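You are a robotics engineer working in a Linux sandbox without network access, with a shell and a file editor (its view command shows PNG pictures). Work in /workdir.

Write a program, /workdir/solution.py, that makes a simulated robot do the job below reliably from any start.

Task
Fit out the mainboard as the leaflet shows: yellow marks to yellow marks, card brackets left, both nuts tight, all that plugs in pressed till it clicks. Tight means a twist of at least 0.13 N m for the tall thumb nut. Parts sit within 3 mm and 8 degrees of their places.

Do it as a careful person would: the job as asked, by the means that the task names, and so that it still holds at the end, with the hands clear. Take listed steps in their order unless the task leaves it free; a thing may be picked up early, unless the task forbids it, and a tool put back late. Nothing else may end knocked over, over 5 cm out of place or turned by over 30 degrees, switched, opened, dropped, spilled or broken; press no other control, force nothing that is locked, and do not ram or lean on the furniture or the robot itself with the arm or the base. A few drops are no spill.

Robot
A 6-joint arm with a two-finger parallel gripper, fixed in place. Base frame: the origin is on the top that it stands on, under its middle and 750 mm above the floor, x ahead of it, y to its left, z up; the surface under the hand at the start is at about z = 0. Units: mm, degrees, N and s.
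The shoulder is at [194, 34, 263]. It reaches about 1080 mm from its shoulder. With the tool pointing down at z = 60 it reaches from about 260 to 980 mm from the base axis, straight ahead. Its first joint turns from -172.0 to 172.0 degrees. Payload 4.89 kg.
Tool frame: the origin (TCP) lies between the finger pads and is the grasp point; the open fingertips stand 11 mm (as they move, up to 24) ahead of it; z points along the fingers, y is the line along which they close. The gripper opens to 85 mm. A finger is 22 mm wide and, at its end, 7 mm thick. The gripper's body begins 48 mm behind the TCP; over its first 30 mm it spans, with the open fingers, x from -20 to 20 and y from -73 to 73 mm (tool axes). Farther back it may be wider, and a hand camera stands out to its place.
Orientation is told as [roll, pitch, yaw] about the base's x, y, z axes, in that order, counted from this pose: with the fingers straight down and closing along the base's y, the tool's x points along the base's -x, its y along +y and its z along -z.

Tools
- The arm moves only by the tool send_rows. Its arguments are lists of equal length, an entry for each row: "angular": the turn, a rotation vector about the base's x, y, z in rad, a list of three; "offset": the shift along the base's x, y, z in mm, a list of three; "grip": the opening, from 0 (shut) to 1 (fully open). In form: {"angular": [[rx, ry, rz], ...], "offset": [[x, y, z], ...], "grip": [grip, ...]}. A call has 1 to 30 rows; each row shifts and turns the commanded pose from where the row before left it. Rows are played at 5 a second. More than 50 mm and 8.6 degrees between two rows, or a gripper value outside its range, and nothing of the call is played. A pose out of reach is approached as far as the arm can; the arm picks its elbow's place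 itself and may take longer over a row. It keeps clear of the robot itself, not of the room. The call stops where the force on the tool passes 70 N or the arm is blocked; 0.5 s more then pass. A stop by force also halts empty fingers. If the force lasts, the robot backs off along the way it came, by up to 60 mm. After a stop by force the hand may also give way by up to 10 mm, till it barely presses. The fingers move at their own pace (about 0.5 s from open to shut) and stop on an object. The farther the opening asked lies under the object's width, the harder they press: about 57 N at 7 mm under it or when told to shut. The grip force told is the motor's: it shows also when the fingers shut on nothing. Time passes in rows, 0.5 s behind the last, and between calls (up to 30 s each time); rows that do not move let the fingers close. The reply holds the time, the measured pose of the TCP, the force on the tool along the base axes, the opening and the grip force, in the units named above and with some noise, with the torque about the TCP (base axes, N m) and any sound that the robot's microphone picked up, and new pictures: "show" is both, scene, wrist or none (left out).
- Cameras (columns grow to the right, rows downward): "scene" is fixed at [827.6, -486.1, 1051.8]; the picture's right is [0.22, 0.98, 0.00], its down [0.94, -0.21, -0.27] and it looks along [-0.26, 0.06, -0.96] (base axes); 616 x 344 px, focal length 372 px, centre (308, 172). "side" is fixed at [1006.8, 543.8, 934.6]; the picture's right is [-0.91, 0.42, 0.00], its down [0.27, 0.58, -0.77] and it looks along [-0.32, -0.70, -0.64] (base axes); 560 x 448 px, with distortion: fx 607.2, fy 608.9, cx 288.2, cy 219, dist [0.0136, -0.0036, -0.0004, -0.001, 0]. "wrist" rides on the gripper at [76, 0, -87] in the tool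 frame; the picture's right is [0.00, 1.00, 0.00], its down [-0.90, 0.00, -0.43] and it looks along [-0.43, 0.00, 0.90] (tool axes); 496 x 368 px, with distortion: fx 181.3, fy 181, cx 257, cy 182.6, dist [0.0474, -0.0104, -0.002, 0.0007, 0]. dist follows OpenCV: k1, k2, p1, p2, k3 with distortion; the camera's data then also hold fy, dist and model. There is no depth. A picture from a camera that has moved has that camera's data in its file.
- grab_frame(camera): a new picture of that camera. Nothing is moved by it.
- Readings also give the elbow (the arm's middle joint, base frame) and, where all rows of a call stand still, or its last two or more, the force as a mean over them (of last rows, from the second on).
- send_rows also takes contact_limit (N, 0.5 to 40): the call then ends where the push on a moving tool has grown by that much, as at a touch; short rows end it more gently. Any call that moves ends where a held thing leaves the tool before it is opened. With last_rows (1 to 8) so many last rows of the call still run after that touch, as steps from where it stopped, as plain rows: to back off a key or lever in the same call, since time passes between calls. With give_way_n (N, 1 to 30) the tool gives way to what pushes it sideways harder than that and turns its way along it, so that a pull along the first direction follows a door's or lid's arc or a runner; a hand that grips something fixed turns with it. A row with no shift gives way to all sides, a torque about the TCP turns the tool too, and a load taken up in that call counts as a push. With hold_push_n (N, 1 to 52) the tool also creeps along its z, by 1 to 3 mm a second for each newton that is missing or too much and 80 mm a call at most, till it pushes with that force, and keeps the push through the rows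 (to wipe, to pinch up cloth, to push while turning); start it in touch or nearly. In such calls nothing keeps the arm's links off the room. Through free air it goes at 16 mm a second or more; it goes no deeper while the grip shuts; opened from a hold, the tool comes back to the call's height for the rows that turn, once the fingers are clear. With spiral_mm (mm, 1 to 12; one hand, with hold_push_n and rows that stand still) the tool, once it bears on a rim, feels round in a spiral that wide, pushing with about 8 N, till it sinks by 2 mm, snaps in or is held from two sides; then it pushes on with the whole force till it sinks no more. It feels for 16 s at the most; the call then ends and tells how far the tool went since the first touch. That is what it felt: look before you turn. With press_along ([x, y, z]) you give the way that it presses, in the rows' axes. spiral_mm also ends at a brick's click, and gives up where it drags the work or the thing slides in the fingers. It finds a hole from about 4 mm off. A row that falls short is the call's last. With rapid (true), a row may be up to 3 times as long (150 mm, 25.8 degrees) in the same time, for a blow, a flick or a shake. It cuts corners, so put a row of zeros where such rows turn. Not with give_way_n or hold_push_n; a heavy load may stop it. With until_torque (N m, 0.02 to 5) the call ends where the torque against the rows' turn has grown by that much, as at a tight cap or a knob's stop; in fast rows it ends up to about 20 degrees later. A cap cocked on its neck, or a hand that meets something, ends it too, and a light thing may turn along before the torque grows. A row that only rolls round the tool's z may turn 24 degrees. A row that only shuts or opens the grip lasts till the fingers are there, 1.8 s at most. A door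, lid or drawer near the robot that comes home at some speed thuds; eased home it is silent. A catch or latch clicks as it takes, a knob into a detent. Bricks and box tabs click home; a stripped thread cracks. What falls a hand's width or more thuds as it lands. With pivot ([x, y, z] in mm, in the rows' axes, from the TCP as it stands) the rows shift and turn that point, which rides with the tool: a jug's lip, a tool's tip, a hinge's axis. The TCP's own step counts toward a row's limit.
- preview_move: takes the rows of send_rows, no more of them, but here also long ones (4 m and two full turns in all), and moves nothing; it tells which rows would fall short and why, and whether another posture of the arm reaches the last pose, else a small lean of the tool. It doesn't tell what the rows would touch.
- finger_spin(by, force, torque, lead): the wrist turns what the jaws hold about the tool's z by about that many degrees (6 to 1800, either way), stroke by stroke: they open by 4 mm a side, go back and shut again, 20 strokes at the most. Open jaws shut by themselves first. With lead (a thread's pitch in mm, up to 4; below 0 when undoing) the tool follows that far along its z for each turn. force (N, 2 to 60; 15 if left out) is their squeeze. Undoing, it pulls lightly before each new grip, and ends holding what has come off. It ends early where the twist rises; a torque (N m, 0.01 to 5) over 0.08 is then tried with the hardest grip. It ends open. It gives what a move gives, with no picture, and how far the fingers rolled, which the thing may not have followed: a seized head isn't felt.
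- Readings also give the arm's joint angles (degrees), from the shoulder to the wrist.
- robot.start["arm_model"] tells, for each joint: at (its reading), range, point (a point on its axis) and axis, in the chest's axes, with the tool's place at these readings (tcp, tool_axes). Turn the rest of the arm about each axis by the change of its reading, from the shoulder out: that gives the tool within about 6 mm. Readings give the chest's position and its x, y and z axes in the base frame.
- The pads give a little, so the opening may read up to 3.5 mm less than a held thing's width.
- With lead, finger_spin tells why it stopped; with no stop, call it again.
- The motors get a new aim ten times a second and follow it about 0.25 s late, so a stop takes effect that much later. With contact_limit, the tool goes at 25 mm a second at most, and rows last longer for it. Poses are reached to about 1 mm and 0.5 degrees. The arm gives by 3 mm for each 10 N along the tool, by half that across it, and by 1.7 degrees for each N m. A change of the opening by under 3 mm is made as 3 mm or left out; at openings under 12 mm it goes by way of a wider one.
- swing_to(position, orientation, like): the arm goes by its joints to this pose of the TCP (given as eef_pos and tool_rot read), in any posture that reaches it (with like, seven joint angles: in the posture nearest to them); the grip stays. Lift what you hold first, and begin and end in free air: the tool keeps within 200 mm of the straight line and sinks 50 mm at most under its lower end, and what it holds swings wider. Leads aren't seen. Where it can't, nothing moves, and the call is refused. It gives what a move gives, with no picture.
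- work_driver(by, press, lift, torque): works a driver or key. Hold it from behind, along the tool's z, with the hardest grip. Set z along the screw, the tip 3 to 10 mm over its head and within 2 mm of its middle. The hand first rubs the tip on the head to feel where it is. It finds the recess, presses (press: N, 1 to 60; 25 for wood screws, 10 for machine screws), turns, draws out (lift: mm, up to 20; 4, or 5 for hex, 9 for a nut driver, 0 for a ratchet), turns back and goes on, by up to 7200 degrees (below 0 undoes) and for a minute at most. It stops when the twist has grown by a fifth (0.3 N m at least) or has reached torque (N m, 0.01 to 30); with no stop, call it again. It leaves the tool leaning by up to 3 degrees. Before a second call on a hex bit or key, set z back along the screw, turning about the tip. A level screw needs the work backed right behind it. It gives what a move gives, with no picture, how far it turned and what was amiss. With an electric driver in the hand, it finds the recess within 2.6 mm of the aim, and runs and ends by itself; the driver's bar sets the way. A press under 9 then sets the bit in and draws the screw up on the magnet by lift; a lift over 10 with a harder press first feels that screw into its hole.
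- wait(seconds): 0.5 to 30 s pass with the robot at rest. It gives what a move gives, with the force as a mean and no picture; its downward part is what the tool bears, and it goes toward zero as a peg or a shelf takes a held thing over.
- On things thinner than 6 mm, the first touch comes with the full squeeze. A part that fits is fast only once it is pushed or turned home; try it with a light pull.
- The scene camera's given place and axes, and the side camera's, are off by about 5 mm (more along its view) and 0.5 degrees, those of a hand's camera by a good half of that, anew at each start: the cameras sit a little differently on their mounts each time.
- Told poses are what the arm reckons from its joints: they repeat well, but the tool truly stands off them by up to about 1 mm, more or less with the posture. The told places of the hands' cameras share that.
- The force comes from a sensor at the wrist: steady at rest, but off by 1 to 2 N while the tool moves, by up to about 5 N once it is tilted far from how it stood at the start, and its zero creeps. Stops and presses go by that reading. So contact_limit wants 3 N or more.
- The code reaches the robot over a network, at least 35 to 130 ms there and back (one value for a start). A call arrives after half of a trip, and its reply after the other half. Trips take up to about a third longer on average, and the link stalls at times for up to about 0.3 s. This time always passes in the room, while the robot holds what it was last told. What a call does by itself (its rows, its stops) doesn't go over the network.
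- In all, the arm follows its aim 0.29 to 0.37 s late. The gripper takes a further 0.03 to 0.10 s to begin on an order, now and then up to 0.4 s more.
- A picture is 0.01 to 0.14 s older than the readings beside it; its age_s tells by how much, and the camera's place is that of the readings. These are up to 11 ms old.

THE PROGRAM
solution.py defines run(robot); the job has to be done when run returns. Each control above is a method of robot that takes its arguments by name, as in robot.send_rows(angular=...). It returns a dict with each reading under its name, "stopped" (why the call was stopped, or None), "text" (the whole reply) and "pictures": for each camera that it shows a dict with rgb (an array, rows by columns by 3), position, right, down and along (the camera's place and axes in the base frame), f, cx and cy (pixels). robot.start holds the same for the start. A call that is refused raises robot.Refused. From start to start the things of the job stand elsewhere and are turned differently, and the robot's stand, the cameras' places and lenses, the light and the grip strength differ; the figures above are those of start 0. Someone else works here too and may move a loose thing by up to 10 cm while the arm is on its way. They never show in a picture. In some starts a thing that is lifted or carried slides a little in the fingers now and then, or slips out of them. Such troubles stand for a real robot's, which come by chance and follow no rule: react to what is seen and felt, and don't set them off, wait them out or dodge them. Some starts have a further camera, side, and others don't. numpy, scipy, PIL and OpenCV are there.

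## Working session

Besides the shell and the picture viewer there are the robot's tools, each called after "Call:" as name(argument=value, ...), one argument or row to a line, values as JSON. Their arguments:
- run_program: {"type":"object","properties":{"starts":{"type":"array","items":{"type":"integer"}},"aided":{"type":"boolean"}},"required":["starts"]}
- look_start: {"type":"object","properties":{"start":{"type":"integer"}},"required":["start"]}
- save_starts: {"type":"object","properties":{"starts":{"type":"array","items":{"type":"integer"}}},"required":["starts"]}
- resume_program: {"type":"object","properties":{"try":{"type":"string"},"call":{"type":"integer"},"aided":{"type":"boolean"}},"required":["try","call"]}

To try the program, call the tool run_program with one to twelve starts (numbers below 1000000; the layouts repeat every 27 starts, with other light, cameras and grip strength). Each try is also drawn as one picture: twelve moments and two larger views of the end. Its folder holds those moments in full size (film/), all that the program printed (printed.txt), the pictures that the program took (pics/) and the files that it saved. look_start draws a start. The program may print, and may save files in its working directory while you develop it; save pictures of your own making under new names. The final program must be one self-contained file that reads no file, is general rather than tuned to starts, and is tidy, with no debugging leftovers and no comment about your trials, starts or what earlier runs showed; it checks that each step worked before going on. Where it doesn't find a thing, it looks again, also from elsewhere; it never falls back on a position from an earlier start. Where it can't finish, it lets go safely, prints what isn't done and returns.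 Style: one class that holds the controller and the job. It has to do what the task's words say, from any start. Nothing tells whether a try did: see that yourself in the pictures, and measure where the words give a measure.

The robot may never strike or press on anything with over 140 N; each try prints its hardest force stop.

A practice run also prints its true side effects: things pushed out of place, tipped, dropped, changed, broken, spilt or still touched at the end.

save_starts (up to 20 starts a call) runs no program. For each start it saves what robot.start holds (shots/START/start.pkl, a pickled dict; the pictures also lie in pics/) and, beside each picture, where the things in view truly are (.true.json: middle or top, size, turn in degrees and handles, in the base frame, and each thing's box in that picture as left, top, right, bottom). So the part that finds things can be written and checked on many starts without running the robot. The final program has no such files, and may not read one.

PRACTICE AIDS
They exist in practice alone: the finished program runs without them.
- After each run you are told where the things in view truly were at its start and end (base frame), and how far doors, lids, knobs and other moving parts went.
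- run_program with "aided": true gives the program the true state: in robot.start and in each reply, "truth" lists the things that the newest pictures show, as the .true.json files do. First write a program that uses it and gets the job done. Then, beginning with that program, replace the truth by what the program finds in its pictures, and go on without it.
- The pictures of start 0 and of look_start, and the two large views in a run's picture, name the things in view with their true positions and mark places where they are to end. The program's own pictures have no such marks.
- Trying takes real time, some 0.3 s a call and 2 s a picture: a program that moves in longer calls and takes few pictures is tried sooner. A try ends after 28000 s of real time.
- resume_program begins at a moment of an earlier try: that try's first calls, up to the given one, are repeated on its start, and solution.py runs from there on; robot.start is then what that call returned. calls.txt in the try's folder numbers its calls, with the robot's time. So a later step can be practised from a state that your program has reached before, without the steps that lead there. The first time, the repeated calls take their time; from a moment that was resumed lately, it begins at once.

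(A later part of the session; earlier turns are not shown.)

```bash
cd /workdir; ls; wc -l src/*.py; cat build.sh
```

```text
__pycache__
ba.py
ba1.py
build.sh
cal.pkl
cal6.pkl
d6.py
dev.py
fake.py
hook.py
lg.py
m1.py
m2.py
m3.py
m4.py
m5.py
m6.py
m7.py
m8.py
off.py
pfit.py
pics
rect.py
runs
sf.py
sheet.py
shots
solution.py
src
src_013
start0
t1.py
t10.py
t11.py
t12.py
t13.py
t14.py
t15.py
t16.py
t17.py
t18.py
t19.py
t2.py
t20.py
t21.py
t3.py
t4.py
t5.py
t6.py
t7.py
t8.py
t9.py
tmp
up.py
v
x1.py
x2.py
x3.py
x4.py
xlib.py
  397 src/a_geometry.py
  233 src/b_models.py
  370 src/c_finding.py
   82 src/d_grips.py
  165 src/e_motion.py
  272 src/f_seeing.py
  366 src/g_handling.py
 1885 total
#!/bin/bash
# build.sh            -> clean solution.py ; build.sh file.py -> solution.py with that dev script appended
cd /workdir; cat src/*.py > solution.py
if [ -n "$1" ]; then printf '\n\nexec(compile(open("/workdir/hook.py").read(),"hook.py","exec"))\n' >> solution.py; cat $1 >> solution.py; fi
python -m py_compile solution.py
```

```bash
cd /workdir; cat src/a_geometry.py src/b_models.py
```

```text
"""Fits out a mainboard as its leaflet shows.

Every part is a small model made of boxes and rods. The hand camera is calibrated on the board,
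parts are found by fitting their edges to its pictures, and each one is looked at again in the
fingers before it is lowered into its seat by feel. Units are mm, degrees and N.
"""
from collections import namedtuple
from contextlib import suppress
from functools import lru_cache
from itertools import compress, count as counting
from types import SimpleNamespace as Record

import cv2
import numpy as np
from scipy import ndimage, optimize
from scipy.spatial import cKDTree
from scipy.spatial.transform import Rotation

# ---------------------------------------------------------------- poses (4 x 4 matrices)

UP = np.array([0.0, 0.0, 1.0])


def shift(x=0.0, y=0.0, z=0.0):
    pose = np.eye(4)
    pose[:3, 3] = x, y, z
    return pose


def turn(axis, degrees):
    pose = np.eye(4)
    pose[:3, :3] = Rotation.from_euler(axis, degrees, degrees=True).as_matrix()
    return pose


def place(x, y, z, yaw=0.0):
    return shift(x, y, z) @ turn("z", yaw)


def inverse(pose):
    return np.linalg.inv(pose)


def carry(pose, points):
    return np.asarray(points, float) @ pose[:3, :3].T + pose[:3, 3]


def centre(thing):
    return carry(thing.pose, thing.model.middle)


def nudged(pose, step, about=None):
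    """The pose shifted by step[:3] and turned by step[3:] (degrees) about a point."""
    about = pose[:3, 3] if about is None else about
    rotation = Rotation.from_rotvec(step[3:6], degrees=True).as_matrix()
    moved = np.eye(4)
    moved[:3, :3] = rotation @ pose[:3, :3]
    moved[:3, 3] = rotation @ (pose[:3, 3] - about) + about + step[:3]
    return moved


def difference(start, end):
    """The step that nudges one pose into another."""
    rotation = Rotation.from_matrix(end[:3, :3] @ start[:3, :3].T)
    return np.r_[end[:3, 3] - start[:3, 3], rotation.as_rotvec(degrees=True)]


def length(vectors):
    return np.linalg.norm(vectors, axis=-1)


def unit(vectors):
    return vectors / np.maximum(length(vectors), 1e-9)[..., None]


def heading(vector):
    return float(np.degrees(np.arctan2(vector[1], vector[0])))


def wrap(degrees, period=360.0):
    return (degrees + period / 2) % period - period / 2


def lean(pose):
    """How far a pose's z axis stands off the vertical."""
    return float(np.degrees(np.arccos(np.clip(pose[2, 2], -1, 1))))


# ---------------------------------------------------------------- shapes

Solid = namedtuple("Solid", "round middle half bore tint edges")


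def box(width, depth, low, high, x=0.0, y=0.0, bore=None, tint=None, edges="all"):
    """A block, or with a bore (width, depth) a rim. edges: which of them show in pictures."""
    return Solid(False, np.array([x, y, (low + high) / 2]),
                 np.array([width, depth, high - low]) / 2,
                 None if bore is None else np.array(bore) / 2, tint, edges)


def rod(diameter, low, high, x=0.0, y=0.0, bore=None, tint=None, edges="all"):
    """An upright cylinder, or with a bore a tube."""
    bore = None if bore is None else (bore, bore)
    return box(diameter, diameter, low, high, x, y, bore, tint, edges)._replace(round=True)


def distance(solids, points):
    """Signed distance from points to the nearest of the solids."""
    least = np.full(points.shape[:-1], np.inf)
    for solid in solids:
        local = np.abs(points - solid.middle)
        if solid.round:
            radius = np.hypot(local[..., 0], local[..., 1])
            out = np.stack([radius - solid.half[0], local[..., 2] - solid.half[2]], -1)
        else:
            out = local - solid.half
        gap = length(np.maximum(out, 0)) + np.minimum(out.max(-1), 0)
        if solid.bore is not None:
            inside = solid.bore[0] - radius if solid.round else (solid.bore - local[..., :2]).min(-1)
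            gap = np.maximum(gap, inside)
        least = np.minimum(least, gap)
    return least


def parting(first, second, pose):
    """The gap between two models, the second at a pose in the first one's axes."""
    return min(distance(first.solids, carry(pose, second.skin)).min(),
               distance(second.solids, carry(inverse(pose), first.skin)).min())


def crossing(is_round, half, starts, rays):
    """Where rays enter and leave a box or an upright cylinder that lies about the origin."""
    rays = np.where(np.abs(rays) < 1e-9, 1e-9, rays)
    first, second = (-half - starts) / rays, (half - starts) / rays
    enter, leave = np.minimum(first, second).max(-1), np.maximum(first, second).min(-1)
    if is_round:
        a = (rays[:, :2] ** 2).sum(-1)
        b = (rays[:, :2] * starts[:, :2]).sum(-1)
        c = (starts[:, :2] ** 2).sum(-1) - half[0] ** 2
        root = np.sqrt(np.maximum(b * b - a * c, 0))
        enter, leave = np.maximum(enter, (-b - root) / a), np.minimum(leave, (-b + root) / a)
    return enter, leave


def hidden(solids, points, eye):
    """Which points the solids hide from the eye."""
    covered = np.zeros(len(points), bool)
    rays = eye - points
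    ends = np.vstack([points, eye])
    middles, halves = np.array([(solid.middle, solid.half) for solid in solids]).swapaxes(0, 1)
    between = ((middles + halves > ends.min(0)) & (middles - halves < ends.max(0))).all(1)
    for solid in compress(solids, between):
        starts = points - solid.middle
        enter, leave = crossing(solid.round, np.maximum(solid.half - 0.06, 0.01), starts, rays)
        enter, leave = np.maximum(enter, 0), np.minimum(leave, 1)
        hit = leave > enter
        if solid.bore is not None and hit.any():
            free_from, free_to = crossing(solid.round, np.r_[solid.bore + 0.06, 1e4], starts, rays)
            hit &= (free_from > enter) | (free_to < leave)
        covered |= hit
    return covered


def skin(solid, spacing):
    """Points all over a solid's faces."""
    axes = [np.linspace(-1, 1, max(int(2 * half / spacing + 1.5), 2)) for half in solid.half]
    grid = np.stack(np.meshgrid(*axes), -1).reshape(-1, 3)
    grid = grid[np.abs(grid).max(1) > 0.999]
    if solid.round:
        grid[:, :2] = unit(grid[:, :2]) * np.abs(grid[:, :2]).max(1, keepdims=True)
    points = grid * solid.half + solid.middle
    return points[distance([solid], points) < 0.05]


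def stroke(start, end):
    """Points along a straight edge, as rows of point, direction and the length each stands for."""
    start, end = np.asarray(start, float), np.asarray(end, float)
    size = length(end - start)
    if size < 2.4:
        return np.zeros((0, 7))
    count = int(np.clip(size / 1.3, 2, 22))
    margin = min(0.8 / size, 0.2)
    along = margin + (1 - 2 * margin) * (np.arange(count) + 0.5) / count
    rest = np.r_[(end - start) / size, min(size / count, 2.5)]
    return np.c_[start + np.outer(along, end - start), np.tile(rest, (count, 1))]


def outline(is_round, middle, half, z):
    if is_round:
        count = int(np.clip(half[0] * 4.8, 12, 48))
        angle = np.arange(count) * 2 * np.pi / count
        cos, sin, zero = np.cos(angle), np.sin(angle), np.zeros(count)
        share = min(2 * np.pi * half[0] / count, 2.5)
        return np.c_[middle[0] + half[0] * cos, middle[1] + half[0] * sin, zero + z,
                     -sin, cos, zero, zero + share]
    return polygon([(middle[0] + i * half[0], middle[1] + j * half[1])
                    for i, j in ((1, 1), (-1, 1), (-1, -1), (1, -1))], z)


def polygon(corners, z):
    return np.vstack([stroke((*a, z), (*b, z)) for a, b in zip(corners, corners[1:] + corners[:1])])


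def shape(solids, marks=()):
    """A model: its solids, its fixed edges, its corners and its middle."""
    edges, corners = list(marks), []
    for solid in solids:
        low, high = solid.middle[2] - solid.half[2], solid.middle[2] + solid.half[2]
        if solid.round:
            foot = outline(True, solid.middle, solid.half, 0)[:, :2]
        else:
            foot = solid.middle[:2] + solid.half[:2] * np.array([(1, 1), (-1, 1), (-1, -1), (1, -1)])
        corners += [(*point, z) for point in foot for z in (low, high)]
        for z in {"all": (high, low), "top": (high,), "none": ()}[solid.edges]:
            edges += [outline(solid.round, solid.middle, half, z)
                      for half in (solid.half, solid.bore) if half is not None]
        if solid.edges == "all" and not solid.round:
            edges += [stroke((*point, low), (*point, high)) for point in foot]
    corners = np.array(corners)
    middle = (corners.min(0) + corners.max(0)) / 2
    radius = length(corners - middle).max()
    return Record(solids=solids, edges=np.vstack(edges + [np.zeros((0, 7))]), corners=corners,
                  middle=middle, half=corners.max(0) - middle, radius=radius,
                  skin=np.vstack([skin(solid, 2 + radius / 10) for solid in solids]))


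def edges_from(model, eye):
    """The model's edges, with the flanks of its rods as they show from the eye."""
    edges = [model.edges]
    for solid in model.solids:
        toward = (eye - solid.middle)[:2]
        if solid.round and solid.edges == "all" and length(toward) > solid.half[0] + 1:
            spread = np.arccos(solid.half[0] / length(toward))
            for angle in np.arctan2(toward[1], toward[0]) + np.array([spread, -spread]):
                foot = solid.middle + solid.half[0] * np.array([np.cos(angle), np.sin(angle), 0])
                edges.append(stroke(foot - solid.half * UP, foot + solid.half * UP))
    return np.vstack(edges)


# ---------------------------------------------------------------- pictures


def make_view(picture, gain=1.0):
    pose = shift(*picture["position"])
    axes = np.transpose([picture["right"], picture["down"], picture["along"]])
    pose[:3, :3] = Rotation.from_matrix(axes).as_matrix()
    return Record(pose=pose, focal=np.array([picture["f"], picture.get("fy", picture["f"])]),
                  centre=np.array([picture["cx"], picture["cy"]]) - 0.5,
                  distortion=np.array(picture.get("dist", np.zeros(5)), float),
                  image=(picture["rgb"] * gain).astype(np.float32), blockers=[], cache={}, stress=0.0)


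def project(view, points):
    """Pixel (column, row) of each point; far outside the picture if it can't be seen."""
    local = (np.asarray(points, float) - view.pose[:3, 3]) @ view.pose[:3, :3]
    depth = np.maximum(local[..., 2], 1e-3)
    x, y = np.clip(local[..., 0] / depth, -2, 2), np.clip(local[..., 1] / depth, -2, 2)
    k1, k2, p1, p2, k3 = view.distortion
    r2 = x * x + y * y
    gain = 1 + r2 * (k1 + r2 * (k2 + r2 * k3))
    flat = np.stack([x * gain + 2 * p1 * x * y + p2 * (r2 + 2 * x * x),
                     y * gain + p1 * (r2 + 2 * y * y) + 2 * p2 * x * y], -1)
    return np.where((r2 < 4)[..., None], flat * view.focal + view.centre, -1e4)


def sight(view, pixels):
    """The direction in which each pixel looks."""
    matrix = np.diag([*view.focal, 1.0])
    matrix[:2, 2] = view.centre
    flat = cv2.undistortPoints(np.asarray(pixels, float).reshape(-1, 1, 2), matrix, view.distortion)
    return unit(np.c_[flat[:, 0], np.ones(len(flat))] @ view.pose[:3, :3].T)


def on_level(view, pixels, z):
    rays = sight(view, pixels)
    return view.pose[:3, 3] + rays * (z - view.pose[2, 3]) / rays[:, 2:]


def sample(image, pixels, smoothly=cv2.INTER_LINEAR):
    """The image's values at any array of pixels."""
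    flat = pixels.reshape(-1, 2).astype(np.float32)
    padded = np.zeros((max(1, -(-len(flat) // 1024)) * 1024, 2), np.float32)
    padded[:len(flat)] = flat
    values = cv2.remap(image, padded.reshape(-1, 1024, 2), None, smoothly,
                       borderMode=cv2.BORDER_REPLICATE)
    values = values.reshape((-1,) + image.shape[2:])[:len(flat)]
    return values.reshape(pixels.shape[:-1] + image.shape[2:])


def framed(view, pixels, margin=3):
    rows, columns = view.image.shape[:2]
    return ((pixels > margin) & (pixels < (columns - 1 - margin, rows - 1 - margin))).all(-1)


def in_sight(view, points, others=()):
    """Which points lie in the picture with neither the hand nor other things before them."""
    seen = framed(view, project(view, points))
    eye = view.pose[:3, 3]
    for thing in [*view.blockers, *others]:
        if seen.any():
            back = inverse(thing.pose)
            seen[seen] = ~hidden(thing.model.solids, carry(back, points[seen]), carry(back, eye))
    return seen


def in_the_way(views, things, point, radius):
    """The things that may stand between a view and what lies within a radius of a point."""
    if not things:
        return []
    lines = np.vstack([np.linspace(point, view.pose[:3, 3], 20) for view in views])
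    return [thing for thing in things if
            (np.abs(carry(inverse(thing.pose), lines) - thing.model.middle)
             < thing.model.half + radius + 8).all(1).any()]


def visible_edges(view, model, pose, others=()):
    eye = carry(inverse(pose), view.pose[:3, 3])
    edges = edges_from(model, eye)
    edges = edges[~hidden(model.solids, edges[:, :3], eye)]
    return edges[in_sight(view, carry(pose, edges[:, :3]), others)]


def drawn(view, edges, pose):
    """Edge points in the room and in the picture, their normals there and their share of it."""
    points = carry(pose, edges[:, :3])
    pixels = project(view, points)
    along = (project(view, points + 0.1 * edges[:, 3:6] @ pose[:3, :3].T) - pixels) / 0.1
    normals = unit(along)[:, ::-1] * (1, -1)
    shares = np.minimum(length(along) * edges[:, 6], 3.0)
    cells = np.unique(np.floor(pixels / 2) @ (1, 4096), return_inverse=True)[1]
    shares /= np.maximum(np.bincount(cells, shares) / 3, 1)[cells]
    return points, pixels, normals, shares * (1 - view.stress * normals[:, 0] ** 2)


def pixel_rates(view, points):
    """How each point's pixel moves with a shift of the point: points x 2 x 3."""
    pixels = project(view, points)
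    return np.stack([project(view, points + 0.1 * axis) - pixels for axis in np.eye(3)], -1) / 0.1


def steps_across(view, pixels, normals, reach):
    """The colour steps met on a short line across each edge point: their offsets and strengths."""
    offsets = np.arange(-reach - 1.5, reach + 1.6, 0.5)
    line = pixels[:, None] + offsets[:, None] * normals[:, None]
    along = (normals[:, ::-1] * (1, -1))[:, None]
    colours = sum(sample(view.image, line + k * along, cv2.INTER_CUBIC) for k in (-0.8, 0, 0.8)) / 3
    slope = length(colours[:, 2:] - colours[:, :-2])
    before, here, after = slope[:, :-2], slope[:, 1:-1], slope[:, 2:]
    peak = (here >= before) & (here > after)
    fine = 0.25 * (after - before) / np.maximum(2 * here - before - after, 1e-6)
    strongest = ndimage.maximum_filter1d(here, 11, axis=1)
    strength = here ** 2 / (here ** 2 + 7.0 ** 2 + (0.3 * strongest) ** 2)
    return offsets[2:-2] + np.where(peak, fine, 0), np.where(peak, strength, 0)


def fit_edges(views, model, pose, doubt, reach=(4.0, 2.0), others=(), prior=None):
    """Moves a pose till the model's edges lie on the pictures' edges.

    doubt: how far the pose may be off the prior, as three shifts and three turns along the
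    room's axes, or as a matrix whose columns are such steps. The score tells which part of
    the edges was found.
    """
    doubt = np.asarray(doubt, float)
    doubt = np.diag(doubt) if doubt.ndim == 1 else doubt
    centring = shift(*model.middle)
    others = in_the_way(views, others, carry(pose, model.middle), model.radius)
    pose = pose @ centring
    prior = pose if prior is None else prior @ centring
    for span in reach:
        rates, offsets, strengths, shares = [], [], [], []
        for view in views:
            placed = pose @ inverse(centring)
            points, pixels, normals, share = drawn(
                view, visible_edges(view, model, placed, others), placed)
            push = np.einsum("ni,nij->nj", normals, pixel_rates(view, points))
            rates.append(np.c_[push, np.radians(np.cross(points - pose[:3, 3], push))])
            offset, strength = steps_across(view, pixels, normals, span + 1)
            offsets.append(offset), strengths.append(strength), shares.append(share)
        rates, offsets, strengths, shares = map(np.concatenate, (rates, offsets, strengths, shares))
        if len(shares) < 8:
            return Record(pose=pose @ inverse(centring), score=0.0, seen=0.0, spread=doubt)
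        back = difference(pose, prior)
        step = back - doubt @ np.linalg.lstsq(doubt, back, rcond=1e-6)[0]
        basis = rates @ doubt
        for width in np.geomspace(span * 0.6, max(span * 0.2, 0.45), 7):
            moved = (rates @ step)[:, None]
            votes = strengths * np.exp(-0.5 * ((offsets - moved) / width) ** 2)
            total = votes.sum(1)
            aims = (votes * offsets).sum(1) / np.maximum(total, 1e-9)
            weights = shares * total / (total + 0.25) / (12 * width ** 2)
            normal = basis.T @ (basis * weights[:, None]) + np.eye(doubt.shape[1])
            step = back + doubt @ np.linalg.solve(normal, basis.T @ (weights * (aims - rates @ back)))
        pose = nudged(pose, step)
    misses = offsets - (rates @ step)[:, None]
    found = (strengths * np.exp(-0.5 * (misses / 0.7) ** 2)).max(1)
    return Record(pose=pose @ inverse(centring), score=float(found @ shares / shares.sum()),
                  seen=float(shares.sum()), spread=doubt @ np.linalg.cholesky(inverse(normal)))


# ---------------------------------------------------------------- the things
# The mat's origin lies on its top, under the middle of the board's usual place, and its axes are
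# the leaflet's: x to the right, y up the page. The board has the same axes, with its origin on
# its green card. A part's origin is the middle of its underside; it is mounted without a turn.

MAT_THICKNESS = 6.0
CARD_LEVEL = 16.7
HOLDER_LEVEL = 8.0
PAIR = (1, -1)

MAT = shape([box(920, 400, -MAT_THICKNESS, 0, y=-40, tint="mat", edges="top")])
LEAFLET_SPACE = shape([box(580, 120, 0, 305, y=60)])
LEAFLET_FOOT = shift(0, 185, -MAT_THICKNESS) @ turn("x", -24)

SOCKET_Y = 56.0
STUD_YS = (4.0, 108.0)
STICK_XS = (-58.0, -84.0, 58.0, 84.0)
BOARD = shape(
    [box(269.5, 269.5, -CARD_LEVEL, -7.7, edges="top"),
     box(243.8, 243.8, -1.6, 0, tint="green", edges="top"),
     box(43.5, 43.5, 0, 2.2, y=SOCKET_Y),
     box(34.2, 34.2, 2.2, 2.9, y=SOCKET_Y, tint="yellow", edges="top"),
     box(36.2, 36.2, 0, 4, 62, -58, bore=(32.6, 32.6)),
     rod(24.8, 0, 4.3, 32, -104, bore=20.9),
     rod(21, 0, 2, 32, -104, edges="none"),
     box(18.2, 10.9, 0, 10.5, 106, -58),
     box(14.3, 11.3, 0, 6.4, 72, -104),
     box(19.3, 11.3, 0, 6.4, 104, -104),
     box(17.4, 99.4, 0, 21.3, -112.8, 50, tint="white"),
     box(9.8, 54.8, 0, 13, 111.9, 57.4, tint="white")]
    + [box(size - 0.1, 7.8, 0, 7.2, size / 2 - 88.1, y, tint="white")
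       for size, y in ((95.5, -42), (45.5, -81), (31.5, -109))]
    + [box(7.7, 139.2, 0, 6, x, 48) for x in STICK_XS]
    + [box(7.5, 3.7, 0, 8.7, x, 119.5, tint="yellow") for x in STICK_XS]
    + [box(*size, 0, 5.1, i * x, SOCKET_Y + j * y, edges="none") for i in PAIR for j in PAIR
       for *size, x, y in ((9.6, 2.6, 16.8, 20.3), (2.6, 9.6, 20.3, 16.8))]
    + [rod(4.9, 0, 26, y=y) for y in STUD_YS]
    + [rod(5.4, 0, 7.1, 40 * side, y, edges="top") for side in PAIR for y in (98, 106, 114)],
    [polygon([(-36.8, 14.2), (-23, 14.2), (-36.8, 28)], 0.1), outline(False, (62, -58), (9, 9), 0.1)]
    + [outline(True, (116 * i, 116 * j), (2.95,), 1.3) for i in PAIR for j in PAIR])


def holder(x, y, width, depth, *fittings):
    slab = box(width, depth, 0, HOLDER_LEVEL, x, y, tint="pink")
    return shape([slab] + [fitting._replace(tint="pink") for fitting in fittings])


HOLDERS = [
    holder(-300, 50, 180, 180, box(116, 30, 8, 15.7, -297.2, 105), box(66, 30, 8, 15.7, -322.2, 50),
           box(52, 30, 8, 15.7, -329.2, -5)),
    holder(-270, -115, 170, 80, box(23, 72, 8, 18, -270, -115), box(24, 24, 8, 18, -329, -115),
           rod(12, 8, 18, -208, -115)),
    holder(300, 45, 160, 160, *(box(18, 148, 8, 15.5, 243 + 38 * k, 45) for k in range(4))),
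    holder(270, -90, 130, 40, *(box(size, 16.5, 8, 15, x, -90)
                                for size, x in ((20, 225), (25, 270), (24, 315)))),
    holder(220, -180, 160, 40, *(rod(3.5, 8, 16, 160 + 40 * k, -180) for k in range(4)))]
SLABS = shape([model.solids[0] for model in HOLDERS])
BENCH = shape([box(980, 430, -10, -MAT_THICKNESS, y=-25, tint="wood"), BOARD.solids[1]._replace(
    middle=UP)] + MAT.solids + SLABS.solids)


def blade_marks():
    corners = np.array([(10.5, 3.4, 0), (25.2, 5.8, 0), (25.2, -5.8, 0), (10.5, -3.4, 0)])
    return [polygon([tuple(p[:2]) for p in carry(turn("z", k * 360 / 7), corners)], 19)
            for k in range(7)]


def kind(name, model, ways, pinches, reach, seats, mouth, inside, homes=(), **traits):
    """What there is to know of a part.

    ways: in how many turns it fits (0: in any). pinches: where the fingers may take it, as the axis
    that they close along (None: any level one), the width there and the middle. reach: how high
    above its underside the fingertips stay. seats: its places on the board. mouth: how far above
    such a place it would stand on the rim. inside: under what height it has gone in. homes: where
    on the mat it is kept.

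    Traits. clicks: it has to be pressed home. flips: either side may be up. bladed: it can't
    stand up by itself. proud: it is too flat to be held all the way in, and is let go about that far
    above its seat. gap: the room that the fingers need beside it. play: how far off its turn may be
    judged.
    """
    traits = dict(clicks=True, flips=False, bladed=False, proud=0.0, gap=0.8, play=0.0) | traits
    return Record(name=name, model=model, ways=ways, pinches=pinches, reach=reach, mouth=mouth,
                  inside=inside, seats=[shift(*seat) for seat in seats],
                  homes=[place(*home) for home in homes], **traits)


def card(name, blade, right, thickness, tint, slot_y, home_y):
    left, middle = -33.05 - blade / 2, 3.85 - thickness / 2
    model = shape([box(blade, 1.6, 0, 8, tint="yellow"),
                   box(right - left, thickness, 8, 63.1, (left + right) / 2, middle, tint=tint),
                   box(right - left - 1.4, 1.6, 63.1, 64, (left + right - 1.4) / 2),
                   box(1, 18, 8, 75.9, left - 0.7, -4)])
    pinches = [("y", thickness, x, middle, 50) for x in (0, right / 2, left / 2)]
    pinches += [("z", 64, x, 0, 32) for x in (0, blade / 2 - 12, 12 - blade / 2)]
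    pinches += [("z", 56, x, 0, 36) for x in (blade / 2 + 14, -blade / 2 - 14)]
    return kind(name, model, 1, pinches, reach=40, seats=[(blade / 2 - 84.9, slot_y, 1)], mouth=6.3,
                inside=4, homes=[(blade / 2 - 341.7, home_y, 8, 0)], bladed=True)


PROCESSOR = kind(
    "processor",
    shape([box(37.5, 37.5, 0, 1.6), box(35.3, 35.3, 1.6, 4.2, tint="metal"),
           box(6, 6, 4.2, 4.25, -13.6, -13.6, tint="yellow", edges="none")],
          [stroke((-17.4, -2.6, 4.3), (-2.6, -17.4, 4.3))]),
    ways=1, pinches=[("x", 37.5, 0, 0, 1), ("y", 37.5, 0, 0, 1)], reach=-1.5,
    seats=[(0, SOCKET_Y, 2.9)], mouth=2.2, inside=4, homes=[(-329, -115, 18, 90)],
    clicks=False, proud=1.3, gap=-0.1)
SPACER = kind(
    "spacer", shape([rod(14, 0, 13, bore=5.7, tint="white")]),
    ways=0, pinches=[(None, 14, 0, 0, 6.5)], reach=3,
    seats=[(0, y, 0) for y in STUD_YS], mouth=26.5, inside=1.5,
    homes=[(x, -180, 8, 0) for x in (160, 200)], clicks=False, flips=True)
FRAME = kind(
    "socket frame", shape([box(56.4, 56.4, 0, 6.5, bore=(44.4, 44.4), tint="red")]),
    ways=4, pinches=[("x", 56.4, 0, 0, 3), ("y", 56.4, 0, 0, 3)], reach=1.5,
    seats=[(0, SOCKET_Y, 0)], mouth=7.1, inside=1.4, homes=[(-270, -115, 18, 0)],
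    clicks=False, flips=True)
SINK = kind(
    "heat sink",
    shape([box(56, 56, 9.6, 32, tint="metal"), box(20, 124, 6, 8.8, tint="metal"),
           box(34, 34, 0, 6, edges="none")],
          [outline(True, (0, 52 * side), (3.5,), 8.9) for side in PAIR]),
    ways=2, pinches=[("x", 56, 0, 0, 21)], reach=15,
    seats=[(0, SOCKET_Y, 7.1)], mouth=13.5, inside=1.5, homes=[(-90, -185, 0, 90)], clicks=False)
NUT = kind(
    "thumb nut", shape([rod(13, 0, 25.4, tint="metal"), rod(21.8, 25.4, 41, tint="metal")]),
    ways=0, pinches=[(None, 21.8, 0, 0, 33)], reach=26,
    seats=[(0, y, 16) for y in STUD_YS], mouth=10.5, inside=8,
    homes=[(x, -180, 8, 0) for x in (240, 280)], clicks=False)
FAN = kind(
    "fan",
    shape([box(60, 60, 5.8, 20, tint="dark"), rod(21, 20, 20.05, tint="white", edges="none")]
          + [box(2, 44, 0, 5.8, 29.2 * side) for side in PAIR],
          [outline(True, (0, 0), (27.8,), 20.1)] + blade_marks()),
    ways=2, pinches=[("x", 60, 0, 0, 13), ("y", 60, 0, 0, 13)], reach=7,
    seats=[(0, SOCKET_Y, 33.3)], mouth=5.8, inside=3.8, homes=[(50, -185, 0, 0)])
STICK = kind(
    "memory stick",
    shape([box(1.4, 133, 0, 7, edges="none"), box(6.8, 113, 7, 35.5, y=-10, tint="blue"),
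           box(6.8, 20, 7, 35.5, y=56.5, tint="yellow")]),
    ways=1, pinches=[("x", 6.8, 0, y, 22) for y in (0, 30, -30, 52, -52)]
    + [("z", 35.5, 0, y, 17.75) for y in (0, 25, -25, 50, -50)], reach=20,
    seats=[(x, 48, 1) for x in STICK_XS], mouth=6, inside=3.5,
    homes=[(243 + 38 * k, 45, 8, 0) for k in range(4)], bladed=True)
CELL = kind(
    "coin cell", shape([rod(20, 0, 3.2, tint="metal")]),
    ways=0, pinches=[(None, 20, 0, 0, 1.6)], reach=-1.2,
    seats=[(32, -104, 2)], mouth=3.5, inside=5.5, homes=[(-208, -115, 18, 0)], proud=4.2, gap=-0.1)
COOLER = kind(
    "chipset cooler",
    shape([box(30, 30, 0, 16, tint="copper")],
          [outline(False, (6.49 * i, 6.49 * j), (2.08, 2.08), 16.1)
           for i in range(-2, 3) for j in range(-2, 3)]),
    ways=4, pinches=[("x", 30, 0, 0, 8), ("y", 30, 0, 0, 8)], reach=6,
    seats=[(62, -58, 0)], mouth=4, inside=2.8)
BOOT_STICK = kind(
    "boot stick", shape([box(12, 4.5, 0, 12), box(18, 9, 12, 44, tint="orange")]),
    ways=2, pinches=[("y", 9, 0, 0, 30), ("x", 18, 0, 0, 30)], reach=24,
    seats=[(106, -58, 1)], mouth=8.5, inside=4, homes=[(315, -90, 8, 0)], bladed=True)
SWITCH = kind(
    "power switch",
    shape([box(13, 4.8, 0, 7, tint="dark"), box(16, 14, 7, 20, tint="green"), rod(9, 20, 21.6)]),
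    ways=2, pinches=[("y", 14, 0, 0, 13.5), ("x", 16, 0, 0, 13.5)], reach=9,
    seats=[(104, -104, 0.5)], mouth=5.5, inside=2.5, homes=[(270, -90, 8, 0)])
BEEPER = kind(
    "beeper", shape([box(8, 4.8, 0, 7.3, tint="dark"), rod(15, 7.3, 20.7, tint="dark")]),
    ways=2, pinches=[(None, 15, 0, 0, 14)], reach=9,
    seats=[(72, -104, 0.5)], mouth=5.5, inside=2.5, homes=[(225, -90, 8, 0)], play=9.0)
GRAPHICS_CARD = card("graphics card", 89, 71.95, 14.7, "dark", -42, 105)
SOUND_CARD = card("sound card", 39, 71.95, 8.7, "red", -81, 50)
NETWORK_CARD = card("network card", 25, 38.95, 8.7, "teal", -109, -5)
LEAFLET_ORDER = [PROCESSOR, SPACER, FRAME, SINK, NUT, FAN, STICK, CELL, COOLER, BOOT_STICK, SWITCH,
                 BEEPER, GRAPHICS_CARD, SOUND_CARD, NETWORK_CARD]


# ---------------------------------------------------------------- the robot

FULL_OPENING = 85.0
CAMERA_SPOT = np.array([76.0, 0.0, -86.0])
UPPER_ARM, FOREARM, ARM_OFFSET, WRIST_LINK, HAND_LENGTH = 425.0, 392.0, 134.0, 100.0, 242.0


def aimed(yaw, tilt=0.0):
    """The tool pointing down, its camera looking toward yaw, the fingers swung that way by tilt."""
    return turn("z", yaw) @ turn("y", 180 - tilt)


def fingertip(opening):
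    """How far the fingertips stand ahead of the TCP."""
    return np.sqrt(57.0 ** 2 - (opening / 2 - 6.5) ** 2) - 32.8


@lru_cache
def hand(opening):
    """The gripper's shape in the tool's axes, with points on its skin."""
    tip, half = fingertip(opening), opening / 2
    wide = max(half + 30, 62)
    pads = [box(22, 7, tip - 38, tip, y=side * (half + 3.5)) for side in PAIR]
    backs = [box(15, 6, tip - 40, tip - 7, y=side * (half + 10)) for side in PAIR]
    body = [box(39, 2 * wide, -100, -56), rod(76, -200, -100), box(24, 36, -125, -82, -44)]
    for side in PAIR:
        inner = min(half + 3, 20)
        body += [box(39, wide - inner, -56, tip - 54, y=side * (wide + inner) / 2),
                 box(30, 30, tip - 54, tip - 38, y=side * (half + 15))]
    model = shape(pads + backs + body)
    body += [box(34, 50, -122, -80, 83), box(39, 40, -56, -44)]
    model.skin = np.vstack([skin(solid, spacing) for solids, spacing in ((pads, 3.5), (backs, 7), (body, 16))
                            for solid in solids])
    return model


def posture(base, tool):
    """The first and last joints' angles, points along the arm, and what it has to spare."""
    forward = tool[:3, 2]
    wrist = tool[:3, 3] - HAND_LENGTH * forward - base
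    swing = heading(wrist) - np.degrees(np.arcsin(min(ARM_OFFSET / length(wrist[:2]), 1)))
    outward, sideways = turn("z", swing)[:3, :2].T
    link = unit(np.cross(forward, sideways))
    inner = wrist - WRIST_LINK * link
    end = inner - ARM_OFFSET * sideways
    span = length(end)
    bend = np.clip((UPPER_ARM ** 2 + span ** 2 - FOREARM ** 2) / (2 * UPPER_ARM * span), -1, 1)
    rise = np.arctan2(end[2], end @ outward) + np.arccos(bend)
    elbow = UPPER_ARM * (np.cos(rise) * outward + np.sin(rise) * UP)
    joints = [wrist + 70 * forward, wrist - 20 * forward, wrist, inner, end - 20 * sideways, end, elbow]
    spine = np.vstack([np.linspace(a, b, int(length(b - a) / 40) + 2)
                       for a, b in zip(joints, joints[1:])])
    roll = np.degrees(np.arctan2(link @ tool[:3, 1], -link @ tool[:3, 0]))
    spare = min(UPPER_ARM + FOREARM - span, span - 240, 175 - abs(roll), length(wrist[:2]) - 210)
    return Record(swing=swing, roll=roll, spine=spine + base, spare=spare)
```

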